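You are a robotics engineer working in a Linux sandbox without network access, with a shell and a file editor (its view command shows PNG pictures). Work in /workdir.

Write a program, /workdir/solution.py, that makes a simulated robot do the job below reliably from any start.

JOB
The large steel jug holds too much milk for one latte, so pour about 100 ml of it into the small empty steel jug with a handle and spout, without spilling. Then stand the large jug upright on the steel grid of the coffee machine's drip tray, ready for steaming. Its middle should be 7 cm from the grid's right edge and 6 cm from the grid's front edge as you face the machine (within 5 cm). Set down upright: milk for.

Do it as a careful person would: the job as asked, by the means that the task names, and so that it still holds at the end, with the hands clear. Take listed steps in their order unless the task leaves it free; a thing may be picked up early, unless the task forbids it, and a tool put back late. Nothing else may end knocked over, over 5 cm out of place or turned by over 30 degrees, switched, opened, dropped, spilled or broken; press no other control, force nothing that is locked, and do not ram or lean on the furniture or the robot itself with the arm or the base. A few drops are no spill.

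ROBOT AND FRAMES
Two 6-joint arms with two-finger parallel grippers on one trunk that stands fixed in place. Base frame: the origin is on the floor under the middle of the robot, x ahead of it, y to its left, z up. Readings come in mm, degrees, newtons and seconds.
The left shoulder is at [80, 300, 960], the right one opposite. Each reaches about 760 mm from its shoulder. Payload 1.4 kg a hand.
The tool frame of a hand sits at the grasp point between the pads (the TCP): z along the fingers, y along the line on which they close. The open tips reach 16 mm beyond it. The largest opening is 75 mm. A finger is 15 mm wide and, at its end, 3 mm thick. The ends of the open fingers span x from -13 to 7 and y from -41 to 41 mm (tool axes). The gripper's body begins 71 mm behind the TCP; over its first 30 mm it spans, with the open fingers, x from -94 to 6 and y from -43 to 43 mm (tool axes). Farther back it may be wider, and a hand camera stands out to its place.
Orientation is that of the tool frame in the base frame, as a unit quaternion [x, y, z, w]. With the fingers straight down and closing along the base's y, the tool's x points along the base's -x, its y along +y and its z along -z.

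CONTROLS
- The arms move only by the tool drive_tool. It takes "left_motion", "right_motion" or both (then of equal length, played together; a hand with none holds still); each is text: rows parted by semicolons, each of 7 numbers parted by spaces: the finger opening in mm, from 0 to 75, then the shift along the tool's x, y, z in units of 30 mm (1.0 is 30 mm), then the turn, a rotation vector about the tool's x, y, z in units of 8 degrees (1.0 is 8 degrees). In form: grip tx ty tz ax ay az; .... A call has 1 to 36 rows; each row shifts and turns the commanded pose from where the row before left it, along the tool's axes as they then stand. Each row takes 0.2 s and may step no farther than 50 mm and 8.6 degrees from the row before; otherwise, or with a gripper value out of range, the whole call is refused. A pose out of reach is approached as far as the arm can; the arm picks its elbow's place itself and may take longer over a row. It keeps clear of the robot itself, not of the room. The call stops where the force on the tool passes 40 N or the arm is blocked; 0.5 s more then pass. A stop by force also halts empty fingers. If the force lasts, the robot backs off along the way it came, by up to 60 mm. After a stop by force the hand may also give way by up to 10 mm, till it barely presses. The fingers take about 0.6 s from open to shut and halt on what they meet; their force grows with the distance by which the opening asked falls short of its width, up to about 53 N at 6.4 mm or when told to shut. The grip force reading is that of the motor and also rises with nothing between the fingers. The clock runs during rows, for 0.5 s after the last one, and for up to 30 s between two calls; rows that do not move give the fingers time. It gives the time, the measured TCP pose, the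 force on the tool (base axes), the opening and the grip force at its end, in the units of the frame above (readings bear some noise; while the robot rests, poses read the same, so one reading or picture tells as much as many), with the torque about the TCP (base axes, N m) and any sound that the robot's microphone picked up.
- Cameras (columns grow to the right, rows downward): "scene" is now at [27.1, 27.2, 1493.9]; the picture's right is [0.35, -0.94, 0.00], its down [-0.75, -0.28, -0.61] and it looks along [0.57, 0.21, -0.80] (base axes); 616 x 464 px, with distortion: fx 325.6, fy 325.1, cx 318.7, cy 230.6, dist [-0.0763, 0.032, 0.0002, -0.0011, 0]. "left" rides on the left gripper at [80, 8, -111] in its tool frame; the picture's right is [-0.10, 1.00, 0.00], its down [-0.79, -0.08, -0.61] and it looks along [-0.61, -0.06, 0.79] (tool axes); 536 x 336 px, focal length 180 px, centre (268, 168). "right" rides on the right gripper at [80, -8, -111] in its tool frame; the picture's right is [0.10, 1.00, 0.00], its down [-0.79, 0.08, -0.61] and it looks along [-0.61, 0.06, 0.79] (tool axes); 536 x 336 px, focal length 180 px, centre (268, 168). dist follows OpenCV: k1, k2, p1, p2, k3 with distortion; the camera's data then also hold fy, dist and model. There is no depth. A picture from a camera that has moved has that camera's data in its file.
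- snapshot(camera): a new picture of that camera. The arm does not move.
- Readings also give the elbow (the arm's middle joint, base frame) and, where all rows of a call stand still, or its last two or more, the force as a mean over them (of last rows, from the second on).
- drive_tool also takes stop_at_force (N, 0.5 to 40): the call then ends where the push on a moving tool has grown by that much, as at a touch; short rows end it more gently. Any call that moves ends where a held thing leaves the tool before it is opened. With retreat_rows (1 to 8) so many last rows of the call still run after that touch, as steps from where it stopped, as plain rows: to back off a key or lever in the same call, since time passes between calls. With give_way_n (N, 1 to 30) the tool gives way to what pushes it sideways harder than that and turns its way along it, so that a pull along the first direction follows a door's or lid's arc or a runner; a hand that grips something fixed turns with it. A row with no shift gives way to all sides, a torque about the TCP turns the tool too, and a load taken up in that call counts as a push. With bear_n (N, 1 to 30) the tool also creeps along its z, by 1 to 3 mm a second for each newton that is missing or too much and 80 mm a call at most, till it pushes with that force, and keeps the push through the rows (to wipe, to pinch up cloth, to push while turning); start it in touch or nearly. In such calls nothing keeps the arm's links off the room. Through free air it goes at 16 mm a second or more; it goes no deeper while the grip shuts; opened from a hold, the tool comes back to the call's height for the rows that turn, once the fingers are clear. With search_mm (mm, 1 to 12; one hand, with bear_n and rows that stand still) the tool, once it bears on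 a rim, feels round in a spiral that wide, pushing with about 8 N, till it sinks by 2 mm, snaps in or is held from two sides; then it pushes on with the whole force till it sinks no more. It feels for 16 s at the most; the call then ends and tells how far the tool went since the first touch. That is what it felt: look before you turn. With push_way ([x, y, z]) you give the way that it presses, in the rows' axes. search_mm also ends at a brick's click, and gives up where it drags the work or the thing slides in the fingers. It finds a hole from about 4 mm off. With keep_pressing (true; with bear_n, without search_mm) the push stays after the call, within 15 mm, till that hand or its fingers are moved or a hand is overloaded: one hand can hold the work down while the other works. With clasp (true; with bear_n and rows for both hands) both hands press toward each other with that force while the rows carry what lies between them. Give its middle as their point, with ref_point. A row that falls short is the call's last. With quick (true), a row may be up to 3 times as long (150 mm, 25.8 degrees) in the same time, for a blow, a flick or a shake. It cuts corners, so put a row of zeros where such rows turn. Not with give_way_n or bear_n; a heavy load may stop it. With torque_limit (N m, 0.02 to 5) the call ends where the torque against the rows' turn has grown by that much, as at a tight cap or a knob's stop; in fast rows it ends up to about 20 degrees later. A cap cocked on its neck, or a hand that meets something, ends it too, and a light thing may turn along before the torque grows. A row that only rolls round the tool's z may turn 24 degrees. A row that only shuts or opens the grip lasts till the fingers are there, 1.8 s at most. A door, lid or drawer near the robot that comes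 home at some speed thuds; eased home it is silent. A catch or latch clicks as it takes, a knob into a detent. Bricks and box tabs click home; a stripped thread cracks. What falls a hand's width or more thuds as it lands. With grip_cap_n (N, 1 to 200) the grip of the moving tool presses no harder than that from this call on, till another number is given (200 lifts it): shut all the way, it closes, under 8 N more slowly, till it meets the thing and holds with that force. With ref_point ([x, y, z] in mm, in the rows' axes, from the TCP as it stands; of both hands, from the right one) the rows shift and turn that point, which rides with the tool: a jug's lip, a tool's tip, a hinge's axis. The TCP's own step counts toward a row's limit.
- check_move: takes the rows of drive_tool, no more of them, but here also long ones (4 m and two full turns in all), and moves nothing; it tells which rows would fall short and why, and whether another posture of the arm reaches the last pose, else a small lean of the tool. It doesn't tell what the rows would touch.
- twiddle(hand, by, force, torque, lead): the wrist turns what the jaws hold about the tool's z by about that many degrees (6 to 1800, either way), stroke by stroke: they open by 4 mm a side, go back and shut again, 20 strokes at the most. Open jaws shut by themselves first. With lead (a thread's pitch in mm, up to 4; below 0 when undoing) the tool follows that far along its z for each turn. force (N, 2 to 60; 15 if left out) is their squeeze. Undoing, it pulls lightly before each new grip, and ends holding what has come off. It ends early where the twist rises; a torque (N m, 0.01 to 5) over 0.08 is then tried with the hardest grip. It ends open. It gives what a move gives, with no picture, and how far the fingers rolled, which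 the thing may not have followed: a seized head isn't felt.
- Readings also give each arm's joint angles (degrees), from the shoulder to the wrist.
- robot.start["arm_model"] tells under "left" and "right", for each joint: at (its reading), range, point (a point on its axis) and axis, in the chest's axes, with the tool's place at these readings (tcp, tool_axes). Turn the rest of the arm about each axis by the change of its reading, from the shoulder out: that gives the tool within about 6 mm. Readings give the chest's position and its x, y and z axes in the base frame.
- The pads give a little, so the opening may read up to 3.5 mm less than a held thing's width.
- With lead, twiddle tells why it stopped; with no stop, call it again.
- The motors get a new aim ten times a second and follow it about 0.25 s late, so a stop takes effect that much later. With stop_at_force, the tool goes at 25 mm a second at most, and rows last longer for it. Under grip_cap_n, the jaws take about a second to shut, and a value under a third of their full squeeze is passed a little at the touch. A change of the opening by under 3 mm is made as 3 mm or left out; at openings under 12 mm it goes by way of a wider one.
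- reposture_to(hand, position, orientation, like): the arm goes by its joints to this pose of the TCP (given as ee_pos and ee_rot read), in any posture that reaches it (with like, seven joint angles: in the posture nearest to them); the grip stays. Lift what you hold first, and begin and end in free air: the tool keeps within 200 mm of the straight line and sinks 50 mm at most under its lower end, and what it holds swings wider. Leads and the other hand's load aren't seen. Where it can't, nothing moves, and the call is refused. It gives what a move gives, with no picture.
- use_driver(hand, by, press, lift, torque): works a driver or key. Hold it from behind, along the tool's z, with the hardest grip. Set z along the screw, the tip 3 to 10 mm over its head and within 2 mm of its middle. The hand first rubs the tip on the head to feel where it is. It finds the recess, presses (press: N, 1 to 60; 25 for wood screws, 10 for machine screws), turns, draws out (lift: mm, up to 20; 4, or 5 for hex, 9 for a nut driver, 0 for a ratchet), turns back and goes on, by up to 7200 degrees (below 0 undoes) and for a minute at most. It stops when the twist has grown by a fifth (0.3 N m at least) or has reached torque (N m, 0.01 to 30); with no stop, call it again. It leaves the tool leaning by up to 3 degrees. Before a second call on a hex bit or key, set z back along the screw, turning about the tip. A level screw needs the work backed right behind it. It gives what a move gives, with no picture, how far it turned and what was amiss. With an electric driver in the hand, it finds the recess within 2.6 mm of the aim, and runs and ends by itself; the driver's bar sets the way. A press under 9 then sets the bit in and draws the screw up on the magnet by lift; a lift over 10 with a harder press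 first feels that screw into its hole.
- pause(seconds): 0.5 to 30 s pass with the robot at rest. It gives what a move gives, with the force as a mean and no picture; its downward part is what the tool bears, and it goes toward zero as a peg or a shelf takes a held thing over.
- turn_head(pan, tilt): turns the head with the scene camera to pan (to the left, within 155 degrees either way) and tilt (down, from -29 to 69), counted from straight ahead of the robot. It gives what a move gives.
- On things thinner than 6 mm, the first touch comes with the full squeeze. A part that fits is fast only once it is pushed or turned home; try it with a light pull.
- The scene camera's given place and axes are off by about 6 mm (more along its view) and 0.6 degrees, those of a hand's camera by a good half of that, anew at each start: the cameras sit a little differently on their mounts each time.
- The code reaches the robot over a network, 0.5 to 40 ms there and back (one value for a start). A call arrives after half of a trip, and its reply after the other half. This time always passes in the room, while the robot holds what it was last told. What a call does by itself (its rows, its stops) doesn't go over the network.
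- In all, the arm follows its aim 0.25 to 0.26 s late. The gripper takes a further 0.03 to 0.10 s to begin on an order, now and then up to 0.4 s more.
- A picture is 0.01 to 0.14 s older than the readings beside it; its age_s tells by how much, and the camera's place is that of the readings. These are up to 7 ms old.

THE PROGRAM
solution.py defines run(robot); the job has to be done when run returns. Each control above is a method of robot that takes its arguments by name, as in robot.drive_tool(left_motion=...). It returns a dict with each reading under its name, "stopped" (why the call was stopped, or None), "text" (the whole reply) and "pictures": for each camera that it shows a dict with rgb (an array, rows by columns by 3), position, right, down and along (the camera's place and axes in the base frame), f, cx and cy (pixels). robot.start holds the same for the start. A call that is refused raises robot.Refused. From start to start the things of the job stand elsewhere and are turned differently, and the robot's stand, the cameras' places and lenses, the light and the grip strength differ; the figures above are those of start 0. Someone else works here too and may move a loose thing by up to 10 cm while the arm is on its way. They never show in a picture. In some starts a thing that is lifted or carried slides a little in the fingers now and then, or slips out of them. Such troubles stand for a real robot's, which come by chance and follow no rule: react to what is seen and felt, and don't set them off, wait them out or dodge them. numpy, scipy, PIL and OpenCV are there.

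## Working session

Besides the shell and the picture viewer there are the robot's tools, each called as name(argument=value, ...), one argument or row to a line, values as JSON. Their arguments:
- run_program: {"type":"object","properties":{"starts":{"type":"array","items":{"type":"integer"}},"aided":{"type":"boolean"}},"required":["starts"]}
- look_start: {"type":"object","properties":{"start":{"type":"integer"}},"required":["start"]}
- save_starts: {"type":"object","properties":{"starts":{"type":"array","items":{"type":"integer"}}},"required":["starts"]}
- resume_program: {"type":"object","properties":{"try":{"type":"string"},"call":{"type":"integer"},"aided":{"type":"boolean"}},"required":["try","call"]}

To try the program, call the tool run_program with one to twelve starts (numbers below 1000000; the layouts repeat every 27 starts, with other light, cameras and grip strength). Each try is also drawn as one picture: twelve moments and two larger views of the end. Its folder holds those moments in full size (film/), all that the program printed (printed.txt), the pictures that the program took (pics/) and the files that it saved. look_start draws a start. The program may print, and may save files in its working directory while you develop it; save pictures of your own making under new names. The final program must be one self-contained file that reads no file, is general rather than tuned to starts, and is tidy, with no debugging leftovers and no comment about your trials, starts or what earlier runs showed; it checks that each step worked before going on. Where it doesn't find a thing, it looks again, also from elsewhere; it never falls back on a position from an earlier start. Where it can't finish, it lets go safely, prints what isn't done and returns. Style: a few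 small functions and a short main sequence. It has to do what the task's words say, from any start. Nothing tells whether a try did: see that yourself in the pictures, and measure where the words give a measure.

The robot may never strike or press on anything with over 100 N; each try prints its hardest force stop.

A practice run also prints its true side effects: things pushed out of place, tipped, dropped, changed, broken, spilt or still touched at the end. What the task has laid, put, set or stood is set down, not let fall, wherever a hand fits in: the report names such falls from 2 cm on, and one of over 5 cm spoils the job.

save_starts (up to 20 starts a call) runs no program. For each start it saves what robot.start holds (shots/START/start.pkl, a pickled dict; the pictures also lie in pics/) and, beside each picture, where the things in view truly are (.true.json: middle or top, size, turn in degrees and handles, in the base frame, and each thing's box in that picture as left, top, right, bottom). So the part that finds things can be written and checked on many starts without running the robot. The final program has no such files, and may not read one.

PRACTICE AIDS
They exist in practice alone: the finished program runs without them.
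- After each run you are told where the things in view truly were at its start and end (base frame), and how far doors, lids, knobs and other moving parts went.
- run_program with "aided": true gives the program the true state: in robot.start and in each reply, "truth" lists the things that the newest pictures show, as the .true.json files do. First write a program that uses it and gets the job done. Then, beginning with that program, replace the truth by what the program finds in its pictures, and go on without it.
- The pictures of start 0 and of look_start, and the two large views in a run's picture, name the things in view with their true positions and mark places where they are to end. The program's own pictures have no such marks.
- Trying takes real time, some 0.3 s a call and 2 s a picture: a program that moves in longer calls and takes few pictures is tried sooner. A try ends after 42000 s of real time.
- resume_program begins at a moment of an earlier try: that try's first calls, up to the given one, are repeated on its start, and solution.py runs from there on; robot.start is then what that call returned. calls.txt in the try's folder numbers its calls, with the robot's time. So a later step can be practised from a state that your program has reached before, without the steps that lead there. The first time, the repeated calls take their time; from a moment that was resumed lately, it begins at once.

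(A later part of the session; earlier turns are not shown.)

```bash
cd /workdir/dev; awk 'length>120 {print FILENAME": "FNR": "$0}' k.py v.py p.py m.py j.py; cat mk.sh; wc -l k.py v.py p.py m.py j.py spy.py
```

```text
m.py: 52:         """How the standing jug seems to lean and hover, how each joint bears on that, and how much is to be expected."""
#!/bin/bash
cd /workdir/dev; cat "$@" | grep -v -E "^from (k|m|v|p|j|dbg) import" > ../solution.py
  147 k.py
  237 v.py
  229 p.py
  197 m.py
  339 j.py
   61 spy.py
 1210 total
```

```bash
cd /workdir/dev; cat k.py m.py
```

```text
"""Pours about 100 ml of milk from the large jug into the small one and stands the large jug on the drip grid."""
from collections import namedtuple
from itertools import combinations, product

import cv2
import numpy as np
from scipy.ndimage import gaussian_filter, map_coordinates
from scipy.spatial.transform import Rotation

# Lengths are in mm, angles in degrees, poses are 4 x 4 matrices in the base frame.
X, Y, Z = np.eye(3)
SIDE = {"left": 1, "right": -1}
JOINT_LOW = np.array([-148, -88, 25, -88, 2, -118.0])
JOINT_HIGH = np.array([173, 118, 175, 88, 175, 118.0])
JOINT_SPRING = np.array([80, 80, 80, 10, 10, 10.0])  # N m per radian
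JOINT_LAG = np.array([0.3, 0.5, 0.45, 0.4, 0.35, 0.3])  # how far friction holds a joint back
JOINT_DOUBT = np.array([0.4, 0.5, 0.5, 3.0, 1.5, 3.5])  # how far a joint's reading may be off
UPPER_ARM, FOREARM, FOREARM_BEND = 264.0, np.hypot(245, 60), np.degrees(np.arctan2(60, 245))
LONGEST_SPAN = 513.0  # from the shoulder to the wrist
COUNTER = 900.0

PORTION, SHORTFALL = 100.0, 10.0  # ml
GOAL = np.array([60.0, 70.0])  # from the grid's front edge and from its right edge
EMPTY_WEIGHT, USUAL_FILL = 1.7, 270.0  # N, ml
POUR_LEAD = 5.0  # a running stream needs this much more tilt than brings the milk to the lip
POUR_ROWS = 11  # rows of rest at the steepest tilt
OPEN = 42.0
RAISE = 10.0  # how far the fingers point up while they carry the jug
SWING = 24.0  # how far a jug that hangs askew has swung
HEAD_POSES = [(5, 45), (-15, 48), (22, 48), (5, 38)]
STANDING_MATCH, HELD_MATCH, CLOSE_MATCH, MILK_CONTRAST = 0.29, 0.25, 0.25, 0.02
ATTEMPTS = 8


# ---------------------------------------------------------------- geometry

def shift(x=0.0, y=0.0, z=0.0):
    offset = np.stack(np.broadcast_arrays(x, y, z), -1)
    pose = np.tile(np.eye(4), offset.shape[:-1] + (1, 1))
    pose[..., :3, 3] = offset
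    return pose


def spin(vector):
    """The pose that turns by a rotation vector, or a stack of them."""
    vector = np.radians(np.asarray(vector, float))
    pose = np.tile(np.eye(4), vector.shape[:-1] + (1, 1))
    pose[..., :3, :3] = Rotation.from_rotvec(vector.reshape(-1, 3)).as_matrix().reshape(vector.shape + (3,))
    return pose


def turn(axis, angle):
    return spin(np.multiply.outer(angle, axis))


def apply(pose, points):
    return np.asarray(points) @ pose[..., :3, :3].swapaxes(-1, -2) + pose[..., None, :3, 3]


def inverse(pose):
    return np.linalg.inv(pose)


def unshifted(pose):
    return shift(*-pose[:3, 3]) @ pose


def apart(first, second):
    return np.linalg.norm(first[:3, 3] - second[:3, 3])


def azimuth_of(vector):
    return np.degrees(np.arctan2(vector[..., 1], vector[..., 0]))


def tool_axes(azimuth, pitch=0.0, roll=0.0):
    """Fingers pointing toward the azimuth, pitched down from level; roll 0 has the camera beneath."""
    return turn(Z, azimuth) @ turn(Y, 90.0 + pitch) @ turn(Z, roll)


def step(start, end):
    """Shift and rotation vector from one pose to another, in the axes of the first."""
    change = inverse(start) @ end
    return change[:3, 3], np.degrees(Rotation.from_matrix(change[:3, :3]).as_rotvec())


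def line(start, end, mm=20.0, degrees=5.0):
    """Poses along the straight way, without the first."""
    offset, angle = step(start, end)
    count = int(max(np.linalg.norm(offset) / mm, np.linalg.norm(angle) / degrees)) + 1
    share = np.arange(1, count + 1)[:, None] / count
    return start @ shift(*(share * offset).T) @ spin(share * angle)


# ---------------------------------------------------------------- arm model

def joints(hand, pose):
    """Joint angles for tool poses; where a pose is beyond reach, the tool falls short but keeps its direction."""
    side = SIDE[hand]
    wrist = pose[..., :3, 3] - 166.4 * pose[..., :3, 2] - 44.0 * pose[..., :3, 0] - [60, 300 * side, 960]
    azimuth = np.degrees(np.arctan2(wrist[..., 1], wrist[..., 0]))
    axes = turn(Z, -azimuth) @ pose
    yaw = np.degrees(np.arcsin(np.clip(axes[..., 1, 2], -1, 1)))
    pitch = np.arctan2(-axes[..., 2, 2], axes[..., 0, 2])
    sin, cos = np.sin(pitch), np.cos(pitch)
    roll = np.degrees(np.arctan2(sin * axes[..., 0, 1] + cos * axes[..., 2, 1],
                                 -sin * axes[..., 0, 0] - cos * axes[..., 2, 0]))
    out, up = np.hypot(wrist[..., 0], wrist[..., 1]) - 20 - 74 * cos, wrist[..., 2] + 74 * sin
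    span = np.minimum(np.hypot(out, up), LONGEST_SPAN)
    inner = np.clip((span ** 2 + UPPER_ARM ** 2 - FOREARM ** 2) / (2 * span * UPPER_ARM), -1, 1)
    outer = np.clip((span ** 2 - UPPER_ARM ** 2 - FOREARM ** 2) / (2 * UPPER_ARM * FOREARM), -1, 1)
    shoulder = np.degrees(np.arctan2(out, up) - np.arccos(inner))
    elbow = np.degrees(np.arccos(outer)) + FOREARM_BEND
    return np.stack([-side * azimuth, shoulder, elbow, np.degrees(pitch) + 90 - shoulder - elbow,
                     90 + side * yaw, -side * roll], -1)


def chain(hand, angles):
    """Tool pose, and each joint's place and axis, for joint angles."""
    side = SIDE[hand]
    links = [((60, 300 * side, 960), -side * Z, 0), ((20, 0, 0), Y, 0), ((0, 0, UPPER_ARM), Y, 90),
             ((245, 0, 60), Y, 0), ((74, 0, 0), side * Z, 90), ((0, 0, 0), -side * X, 0)]
    pose, places, axes = np.eye(4), [], []
    for index, (offset, axis, zero) in enumerate(links):
        pose = pose @ shift(*offset) @ turn(axis, angles[..., index] - zero)
        places.append(pose[..., :3, 3])
        axes.append(pose[..., :3, :3] @ axis)
    return pose @ turn(Y, 90.0) @ shift(44, 0, 166.4), np.stack(places, -2), np.stack(axes, -2)


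def joint_path(hand, poses):
    """Tool poses through some others by the shortest way of the joints, without the first."""
    angles = joints(hand, np.array(poses))
    legs = [np.linspace(a, b, int(np.abs(b - a).max() / 3.5) + 2)[1:] for a, b in zip(angles, angles[1:])]
    return chain(hand, np.vstack(legs))[0]


def sag(hand, angles, weight, centre):
    """How far the soft joints give under a weight (N) whose centre is given in the tool frame."""
    tool, places, axes = chain(hand, angles)
    torque = (np.cross(apply(tool, [centre]) - places, -Z) * axes).sum(-1) / 1000
    return np.degrees(np.asarray(weight)[..., None] * torque / JOINT_SPRING)


def slack(angles):
    """Degrees left to the nearest joint limit."""
    return np.minimum(angles - JOINT_LOW, JOINT_HIGH - angles).min(-1)
from p import *


# ---------------------------------------------------------------- moving

class Setback(Exception):
    """A step did not work; the robot has to draw back and look again."""


class Arm:
    """Drives one arm to wanted poses, aiming off by what its joints give, hold back and misread."""

    def __init__(self, robot, hand):
        self.robot, self.hand, self.reply = robot, hand, robot.start
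        self.opening, self.weight, self.centre = OPEN, 0.0, np.zeros(3)
        self.bias, self.doubt = np.zeros(6), np.diag(JOINT_DOUBT ** 2)
        self.way_out = []  # the poses that lead back into free air
        self.take_stock()

    @property
    def read(self):
        pose = shift(*self.reply[self.hand + "_ee_pos"])
        pose[:3, :3] = Rotation.from_quat(self.reply[self.hand + "_ee_rot"]).as_matrix()
        return pose

    @property
    def fix(self):
        """Takes poses that go by the readings to the true ones."""
        angles = joints(self.hand, self.read)
        return chain(self.hand, angles + self.bias)[0] @ inverse(chain(self.hand, angles)[0])

    @property
    def at(self):
        return self.fix @ self.read

    @property
    def holding(self):
        return self.opening == 0 and self.reply[self.hand + "_opening"] > 1

    @property
    def askew(self):
        """Whether the fingers stand wider than the jug's sheet steel is thick."""
        return self.holding and self.reply[self.hand + "_opening"] > 8

    @property
    def miss(self):
        """How far the tool is from the wanted pose, counting 2 mm for a degree."""
        offset, angle = step(self.at, self.want)
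        return max(np.linalg.norm(offset), 2 * np.linalg.norm(angle))

    def mismatch(self, seen):
        """How the standing jug seems to lean and hover, how each joint bears on that, and how much is to be expected."""
        angles, jug = joints(self.hand, self.at), self.fix @ seen
        _, places, axes = chain(self.hand, angles)
        middle = apply(jug, [70 * Z])[0]
        effect = np.c_[axes[:, :2], np.radians(np.cross(axes, middle - places))[:, 2]].T
        error = np.r_[np.degrees(np.cross(jug[:3, 2], Z))[:2], COUNTER + 70 - middle[2]]
        return error, effect, effect @ self.doubt @ effect.T + np.diag([1.4, 1.4, 5.0]) ** 2

    def surprise(self, seen):
        """About 3 where the jug is seen rightly, and much more where it can't be standing like that."""
        error, _, expected = self.mismatch(seen)
        return error @ inverse(expected) @ error

    def calibrate(self, seen):
        """Learns the joints' bias from how the standing jug is seen (a Kalman step)."""
        error, effect, expected = self.mismatch(seen)
        gain = self.doubt @ effect.T @ inverse(expected)
        self.bias, self.doubt = self.bias + gain @ error, self.doubt - gain @ effect @ self.doubt
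        self.angles = self.angles + gain @ error
        self.want = chain(self.hand, joints(self.hand, self.want) + gain @ error)[0]

    def stay(self):
        """Makes the place where the arm has come to rest the wanted one."""
        self.want, self.trim, self.lag = self.at, np.zeros(6), np.zeros(6)
        self.angles = joints(self.hand, self.want)

    def aim_for(self, angles, weight):
        angles = angles - self.bias - sag(self.hand, angles, weight, self.centre)
        return chain(self.hand, np.clip(angles, JOINT_LOW + 1, JOINT_HIGH - 1))[0]

    def take_stock(self):
        """Infers the motors' aim from the readings."""
        self.stay()
        self.aim = self.aim_for(self.angles, self.weight)

    def follow(self, poses, weight=None, opening=None, rest=2):
        """Goes through the poses, a row each, while the borne weight and the opening change to those given."""
        path = joints(self.hand, np.array(poses))
        if self.weight and slack(path).min() < -6:
            raise Setback(f"the {self.hand} arm can't carry the jug that way")
        weights, openings = (np.linspace(now, now if then is None else then, len(poses) + 1)[1:]
                             for now, then in [(self.weight, weight), (self.opening, opening)])
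        rows = [(self.opening, self.aim)]
        for angles, borne, width in zip(path + self.trim, weights, openings):
            self.lag, self.angles = np.clip(self.lag + 2 * (angles - self.angles), -JOINT_LAG, JOINT_LAG), angles
            rows += [(width, aim) for aim in line(rows[-1][1], self.aim_for(angles + self.lag, borne), 45, 8.2)]
        rows += [rows[-1]] * rest
        self.want, self.weight, self.opening = poses[-1], weights[-1], openings[-1]
        for first in range(1, len(rows), 36):
            self.send(rows[first:first + 36])

    def send(self, aims):
        rows = []
        for opening, aim in aims:
            offset, angle = step(self.aim, aim)
            rows.append(" ".join(f"{value:.5f}" for value in [opening, *offset / 30, *angle / 8]))
            self.aim = aim
        try:
            self.reply = self.robot.drive_tool(**{self.hand + "_motion": ";".join(rows)})
        except self.robot.Refused as refusal:
            self.reply = {**self.reply, "stopped": f"refused, {refusal}"}
        if self.reply["stopped"]:
            self.weight *= self.holding
            self.take_stock()
            raise Setback(f"the {self.hand} arm stopped: {self.reply['stopped']}")
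        if self.weight and not self.holding:
            self.weight = 0.0
            self.stay()
            raise Setback("the jug has left the fingers")

    def go(self, pose, mm=15.0, degrees=4.0, **options):
        self.follow(line(self.want, pose, mm, degrees), **options)

    def settle(self, mm=2.5):
        """Trims the aim until the readings agree with the wanted pose; for free air only."""
        for gain in (0.8, 0.6, 0.5):
            if self.miss < mm:
                return
            error = joints(self.hand, self.want) - joints(self.hand, self.at)
            self.trim = self.trim + np.clip(gain * error, -1.2, 1.2)
            self.follow([self.want], rest=1)
        if self.miss > 10:
            self.stay()
            raise Setback(f"something holds the {self.hand} arm back")

    def grip(self, opening):
        self.follow([self.want], opening=opening, rest=4)

    def wedge(self):
        """Nudges the fingers against the jug's wall, and pushes them in along it until they have closed."""
        self.go(self.want @ shift(12), mm=3, rest=0)
        self.go(self.want @ shift(-3, 0, 19), mm=4, rest=0)
        self.go(self.want @ shift(1.8, 0, 9.6), mm=1.3, opening=0, rest=0)

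    def release(self):
        """Takes the spring out of the joints, so that the hand stays where it is, and opens as it draws back."""
        self.stay()
        self.follow([self.want], weight=0.0)
        self.follow([self.want], opening=max(self.opening, 10), rest=0)
        self.go(shift(z=5) @ self.want @ shift(-4, 0, -14), mm=2, opening=OPEN)
        back = self.want @ shift(z=-52)
        self.way_out = [back, shift(z=80) @ back]

    def leave(self, weight):
        """Takes the way out, without the part of it that lies farther in than the tool has come."""
        while self.way_out:
            pose = self.way_out.pop(0)
            if not self.way_out or apart(pose, self.way_out[0]) < apart(self.want, self.way_out[0]) + 5:
                self.go(pose, mm=10, weight=weight * self.holding, rest=0)


class Hold:
    """The jug in a hand: turns wanted poses of the jug into poses of the tool, as pictures correct them."""

    def __init__(self, arm, grasp, offset):
        """The jug still stands on the counter; offset leads from where the arm has it to where the head sees it."""
        self.arm, self.grasp = arm, grasp
        self.offset = np.r_[offset, COUNTER + grasp.tool[2, 3] - arm.at[2, 3] - 3]
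        arm.centre = apply(inverse(grasp.tool), [(3, 0, 40)])[0]

    @property
    def jug(self):
        return shift(*self.offset) @ self.arm.at @ inverse(self.grasp.tool)

    @property
    def tilt(self):
        return np.degrees(np.arccos(min(self.jug[2, 2], 1.0)))

    def tools(self, jugs):
        return shift(*-self.offset) @ jugs @ self.grasp.tool

    def balls(self):
        centres, radii = arm_balls(self.arm.hand, joints(self.arm.hand, self.arm.at))
        return centres + self.offset, radii

    def find(self, view, spread=14):
        """Sees where the jug is and how far it has turned in the fingers; its height and tilt go by the readings."""
        shape = partly_hidden(bare_jug_outline, self.jug, *self.balls())
        jug, match = view.fit(shape, self.jug, [spread, spread, spread / 5, 0, 0, 5])
        if match < HELD_MATCH:
            raise Setback("the jug isn't seen in the hand")
        tool = self.grasp.tool
        turned = shift(*tool[:3, 3]) @ unshifted(inverse(jug) @ self.arm.at)
        self.grasp = self.grasp._replace(tool=turned)
        self.offset[:2] = (jug @ turned)[:2, 3] - self.arm.at[:2, 3]
        return jug
```

```bash
cd /workdir/dev; cat j.py
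```

```text
from m import *


# ---------------------------------------------------------------- the job

class Job:
    """The robot's arms and what it has found out so far."""

    def __init__(self, robot):
        self.robot, self.arms = robot, {hand: Arm(robot, hand) for hand in SIDE}
        self.room = self.jug = self.hold = None
        self.volume, self.poured, self.lead, self.steepest = USUAL_FILL, 0.0, POUR_LEAD, 0.0
        self.tipped = self.placed = False
        self.misses = np.zeros(len(GRASPS))  # how often each grasp has failed since the jug was last held

    def view(self, camera="scene"):
        return View(self.robot.snapshot(camera=camera)["pictures"][camera])


def weight_of(volume):
    return EMPTY_WEIGHT + 0.0101 * volume


def travel(job, arm, tool):
    """Takes the hand through free air to a pose; fingers that are wedged in the handle go and arrive raised."""
    arm.leave(weight_of(job.volume))
    arm.trim = np.zeros(6)
    room = job.room and job.room._replace(large=None if job.hold else job.jug)
    path = route(room, arm.hand, arm.want, tool, job.hold.grasp.tool if arm.holding else None)
    if arm.holding and job.hold.grasp.wedged:
        arm.go(raised(arm.hand, arm.want[None])[0], degrees=2, rest=0)
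        path = raised(arm.hand, path)
    arm.follow(path)


def carry(job, jug):
    arm, tool = job.hold.arm, job.hold.tools(jug)
    travel(job, arm, tool)
    if arm.askew:
        raise Setback("the jug has swung round in the fingers")
    arm.go(tool, degrees=3)
    arm.settle(5)


def clear_view(job):
    """Swings both arms out to the sides; a jug that is still held goes along."""
    if job.hold and not job.hold.arm.holding:
        job.hold = None
    for arm in job.arms.values():
        if arm.opening == 0 and not (job.hold and job.hold.arm is arm):
            arm.release()
        side = SIDE[arm.hand]
        tool = shift(225, 535 * side, 1130) @ tool_axes(55 * side, 55)
        if arm.holding:
            held = job.hold.grasp.tool
            tool = shift(260, 600 * side, 1150) @ turn(Z, 55 * side - azimuth_of(held[:, 2])) @ unshifted(held)
        if not np.allclose(arm.want, tool, atol=0.1):
            travel(job, arm, tool)
        if arm.miss > 15:
            arm.take_stock()


def survey(job):
    """Finds the machine and the jugs that stand on the counter, turning the head until it sees them."""
    clear_view(job)
    for pan, tilt in HEAD_POSES:
        job.robot.turn_head(pan=pan, tilt=tilt)
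        job.robot.pause(seconds=0.5)
        view = job.view()
        machine, machine_match = find_machine(view)
        jugs = find_jugs(view, machine, [SMALL] if job.hold else [SMALL, np.eye(4)])
        if min(machine_match, *(match for _, match in jugs)) > STANDING_MATCH:
            job.room, job.jug = Room(view.eye, machine, jugs[0][0] @ inverse(SMALL)), None if job.hold else jugs[1][0]
            return
    raise Setback("the two jugs and the coffee machine aren't all in sight")


def sight_jug(job, arm, expected, spread, limit):
    """Finds the standing jug with the hand's camera, within a limit of where it is expected."""
    view, corners = job.view(arm.hand), np.array([(0, 0, 0), *product((-1.6, 1.6), repeat=3)]) * spread[:3]
    fits = [view.fit(jug_outline, guess, spread) for guess in shift(*corners.T) @ inverse(arm.fix) @ expected]
    rated = [(match - 0.004 * arm.surprise(seen), seen) for seen, match in fits
             if match > CLOSE_MATCH and arm.surprise(seen) < 20]
    if not rated:
        raise Setback("the jug isn't where it stood")
    seen = max(rated, key=lambda fit: fit[0])[1]
    arm.calibrate(seen)
    jug = arm.fix @ seen
    if np.linalg.norm(jug[:2, 3] - expected[:2, 3]) > limit:
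        raise Setback("the jug has moved")
    return jug


def home_in(job, arm, grasp):
    """Brings the open fingers just before the jug, by two pictures of the hand's camera; gives the pose to pinch at."""
    look = approach(job.jug @ grasp.aim)[0]
    travel(job, arm, look)
    arm.settle(5)
    jug = sight_jug(job, arm, job.jug, [10, 10, 7.5, 3, 3, 5], 45)
    _, before, _, pinch = approach(jug @ grasp.aim)
    if slack(joints(arm.hand, np.array([before, pinch]))).min() < 2:
        raise Setback("the jug is out of this hand's reach")
    arm.way_out = [look]
    arm.go(before)
    arm.settle(5)
    *_, close, pinch = approach(sight_jug(job, arm, jug, [2.5, 2.5, 2.2, 1.5, 1.5, 2], 14) @ grasp.aim)
    arm.way_out = [before, look]
    arm.go(close, mm=7)
    arm.settle()
    return pinch


def pick_up(job, grasp):
    """Takes the jug in a grasp and lifts it just off the counter."""
    arm = job.arms[grasp.hand]
    pinch = home_in(job, arm, grasp)
    arm.go(pinch @ shift(-3, 0, -6) if grasp.wedged else pinch, mm=5)
    if arm.miss > 10:
        raise Setback("the fingers are caught on the jug")
    if grasp.wedged:
        arm.wedge()
    arm.grip(0)
    if not arm.holding or arm.askew:
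        raise Setback("the fingers didn't close well on the jug")
    offset = job.jug @ grasp.aim - pinch
    job.hold = Hold(arm, grasp, offset[:2, 3])
    lifts = shift(z=np.array([SKIM, 42, carrying_height(grasp)])) @ arm.at
    arm.way_out = list(raised(arm.hand, lifts[1:]) if grasp.wedged else lifts[1:])
    arm.go(lifts[0], mm=2, weight=weight_of(job.volume))


def set_down(job, place):
    """Lowers the jug from just above a place, leaves its weight to that, and lets go."""
    hold, arm = job.hold, job.hold.arm
    arm.go(hold.tools(shift(z=4) @ place), mm=2.5, rest=0)
    arm.follow(line(arm.want, hold.tools(shift(z=-3) @ place), mm=0.7), weight=0.0)
    if hold.jug[2, 3] < place[2, 3] - 25:
        raise Setback("nothing bears the jug there")
    job.jug, job.hold = place, None
    arm.release()


def move_over(job, station):
    """Moves the jug low over the counter and stands it there."""
    arm = job.hold.arm
    arm.way_out = []
    arm.follow(joint_path(arm.hand, [arm.want, job.hold.tools(shift(z=SKIM) @ station)]))
    arm.way_out = [shift(z=50) @ arm.want]
    set_down(job, station)


def let_loose(job, place):
    """Rolls the hand back until a jug that hangs askew is about upright, stands it down and lets go."""
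    arm, tool = job.hold.arm, job.hold.tools(place)
    rolled = tool @ turn(Z, np.sign(tool[2, 1]) * SWING)
    arm.go(shift(z=35) @ rolled, degrees=3, rest=0)
    arm.go(rolled, mm=2, weight=0.0)
    job.jug, job.hold = place, None
    arm.grip(OPEN)
    arm.go(tool)
    arm.release()


def stand_aside(job, goal_risks):
    """Stands the carried jug on the counter where another grasp can take it on."""
    hold, arm, height = job.hold, job.hold.arm, carrying_height(job.hold.grasp)
    stations, onward = plan_stations(job.room, job.room.small, goal_risks)
    risk_ahead, station = best(lowering_risk(job.room, hold.grasp, stations) + onward, stations)
    if risk_ahead == np.inf:
        raise Setback("there is no free place for the jug")
    travel(job, arm, hold.tools(shift(z=height) @ station))
    arm.way_out = [arm.want]
    arm.go(shift(z=45 - height) @ arm.want, mm=8)
    if arm.askew:
        let_loose(job, station)
    else:
        arm.go(hold.tools(shift(z=SKIM) @ station), degrees=3)
        set_down(job, station)


def take_hold(job, goal_risk):
    """Gets the jug into a grasp that serves a goal, turning it on the counter first where need be."""
    stood = []
    for _ in range(8):
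        if job.hold and not job.hold.arm.askew and goal_risk(job.room, job.hold.grasp) < np.inf:
            return
        goal_risks = [goal_risk(job.room, grasp) for grasp in GRASPS]
        if job.hold:
            stand_aside(job, goal_risks)
        else:
            stood.append(job.jug)
            risk_ahead, choice, station = plan_grasp(job.room, stood, goal_risks, job.misses)
            if risk_ahead == np.inf:
                raise Setback("no hand can get at the jug")
            job.misses[choice] += 1
            pick_up(job, GRASPS[choice])
            job.misses[:] = 0
            if station is None:
                continue
            move_over(job, station)
        survey(job)
    raise Setback("the jug didn't come into the right grasp")


def pour_risk(room, grasp):
    if not grasp.wedged:
        return np.inf
    return plan_pour(room, grasp)[0] + plan_gauge(room, grasp)[0] + min(place_risk(room, grasp), 10)


def place_risk(room, grasp):
    return plan_place(room, grasp)[0] if grasp.wedged else np.inf


def gauge(job):
    """Shows the jug to the head camera, reads how much milk it holds, and books what has left it."""
    hold = job.hold
    carry(job, plan_gauge(job.room, hold.grasp)[1])
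    job.robot.pause(seconds=1.0)
    view = job.view()
    volume, contrast = milk_volume(view, hold.find(view, 18))
    if contrast < MILK_CONTRAST:
        raise Setback("the milk's level can't be made out")
    if job.tipped:
        job.poured += job.volume - volume
        job.lead = job.steepest - tilt_for(volume)
        print(f"Poured so far: {job.poured:.0f} ml")
    job.volume, job.tipped, hold.arm.weight = volume, False, weight_of(volume)


def aim_at_small(job):
    """Checks that the small jug still stands where it did, and corrects the held jug's place by the same picture."""
    hold, stood, view = job.hold, job.room.small @ SMALL, job.view()
    centres, radii = hold.balls()
    held = apply(hold.jug, [25 * Z, 55 * Z, 85 * Z])
    shape = partly_hidden(jug_outline, stood, np.r_[centres, held], np.r_[radii, 45, 45, 45])
    small, match = view.fit(shape, stood, [5, 5, 0, 0, 0, 4], (2, 1, 1, 1, 0, 0, 0))
    if match < HELD_MATCH or np.linalg.norm(small[:2, 3] - stood[:2, 3]) > 10:
        raise Setback("the small jug isn't where it stood")
    hold.find(view)


def tip(job, ready, steepest, volume_after):
    """Tilts the jug over the small one, first to just short of pouring, then on, and back."""
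    hold, arm = job.hold, job.hold.arm
    azimuth = plan_pour(job.room, hold.grasp)[1]

    def tools(first, last, per_row, margin):
        tilts = np.linspace(first, last, int(abs(last - first) / per_row) + 2)
        return hold.tools(pour_poses(job.room.small, azimuth, tilts, margin))

    carry(job, pour_poses(job.room.small, azimuth, 0.0, 32))
    aim_at_small(job)
    arm.way_out = [arm.want]
    arm.follow(tools(0, ready, 2.5, 28))
    arm.settle(5)
    aim_at_small(job)
    arm.go(tools(ready, ready, 1, 14)[0], mm=5)
    arm.settle(4)
    job.tipped, job.steepest = True, steepest
    arm.follow(tools(ready, steepest, 0.8, 14), weight=weight_of(volume_after), rest=0)
    aimed = steepest + np.clip(steepest - hold.tilt, 0, 2)
    arm.follow(tools(steepest, aimed, 0.8, 14), rest=POUR_ROWS)
    job.steepest = hold.tilt
    arm.follow(np.vstack([tools(aimed, ready, 3, 14), tools(ready, 0, 3.5, 28)]))
    arm.way_out = []


def pour(job):
    """Pours in rounds and reads the level after each; the first falls short on purpose and shows how the jug pours."""
    for _ in range(8):
        if not (job.hold and job.tipped) or job.hold.arm.askew:
            take_hold(job, pour_risk)
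        gauge(job)
        if job.poured > PORTION - SHORTFALL:
            return
        if pour_risk(job.room, job.hold.grasp) < np.inf:
            volume_after = job.volume - (PORTION - job.poured) * (0.55 if job.poured < 20 else 1.0)
            ready = tilt_for(job.volume) + min(job.lead - POUR_LEAD, 0) - 5
            tip(job, ready, tilt_for(volume_after) + job.lead, volume_after)
    raise Setback("the milk doesn't run")


def stand_on_grid(job):
    """Carries the jug to the machine, corrects its place there by a picture, and sets it down on the grid."""
    hold, arm = job.hold, job.hold.arm
    carry(job, plan_showing(job.room, hold.grasp, plan_place(job.room, hold.grasp)[1]))
    hold.find(job.view())
    risk_ahead, target = plan_place(job.room, hold.grasp)
    if risk_ahead == np.inf:
        raise Setback("the jug has turned too far in the fingers")
    way = way_in(target)
    arm.follow(joint_path(arm.hand, [arm.want, *hold.tools(way[:2])]))
    arm.settle(5)
    arm.way_out = list(hold.tools(way[[5, 3, 1]]))
    arm.follow(np.vstack([line(a, b, mm=8) for a, b in zip(hold.tools(way[1:]), hold.tools(way[2:]))]))
    set_down(job, target)
    job.placed = True
    back = arm.way_out[0]
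    arm.way_out = [back, shift(-60, 0, 30) @ back]


def stands_on_grid(job):
    clear_view(job)
    jug, match = job.view().fit(jug_outline, job.jug, [12, 12, 0, 0, 0, 8])
    off = apply(inverse(job.room.machine), [jug[:3, 3]])[0, :2] - GOAL
    return match > STANDING_MATCH and np.linalg.norm(off) < 45


def give_up(job):
    try:
        clear_view(job)
        if job.hold:
            stand_aside(job, np.zeros(len(GRASPS)))
            clear_view(job)
    except Setback as problem:
        print("Can't clear the hands:", problem)
    if job.poured < PORTION - SHORTFALL:
        print(f"Not done: only about {job.poured:.0f} of {PORTION:.0f} ml are poured.")
    print("Not done: the large jug isn't seen standing on the grid.")


def run(robot):
    job = Job(robot)
    for _ in range(ATTEMPTS):
        try:
            if not job.placed:
                survey(job)
                if job.poured <= PORTION - SHORTFALL:
                    pour(job)
                take_hold(job, place_risk)
                stand_on_grid(job)
            if stands_on_grid(job):
                print(f"Done: about {job.poured:.0f} ml are poured, and the large jug stands on the grid.")
                return
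            break
        except Setback as problem:
            print("Looking again:", problem)
    give_up(job)
```

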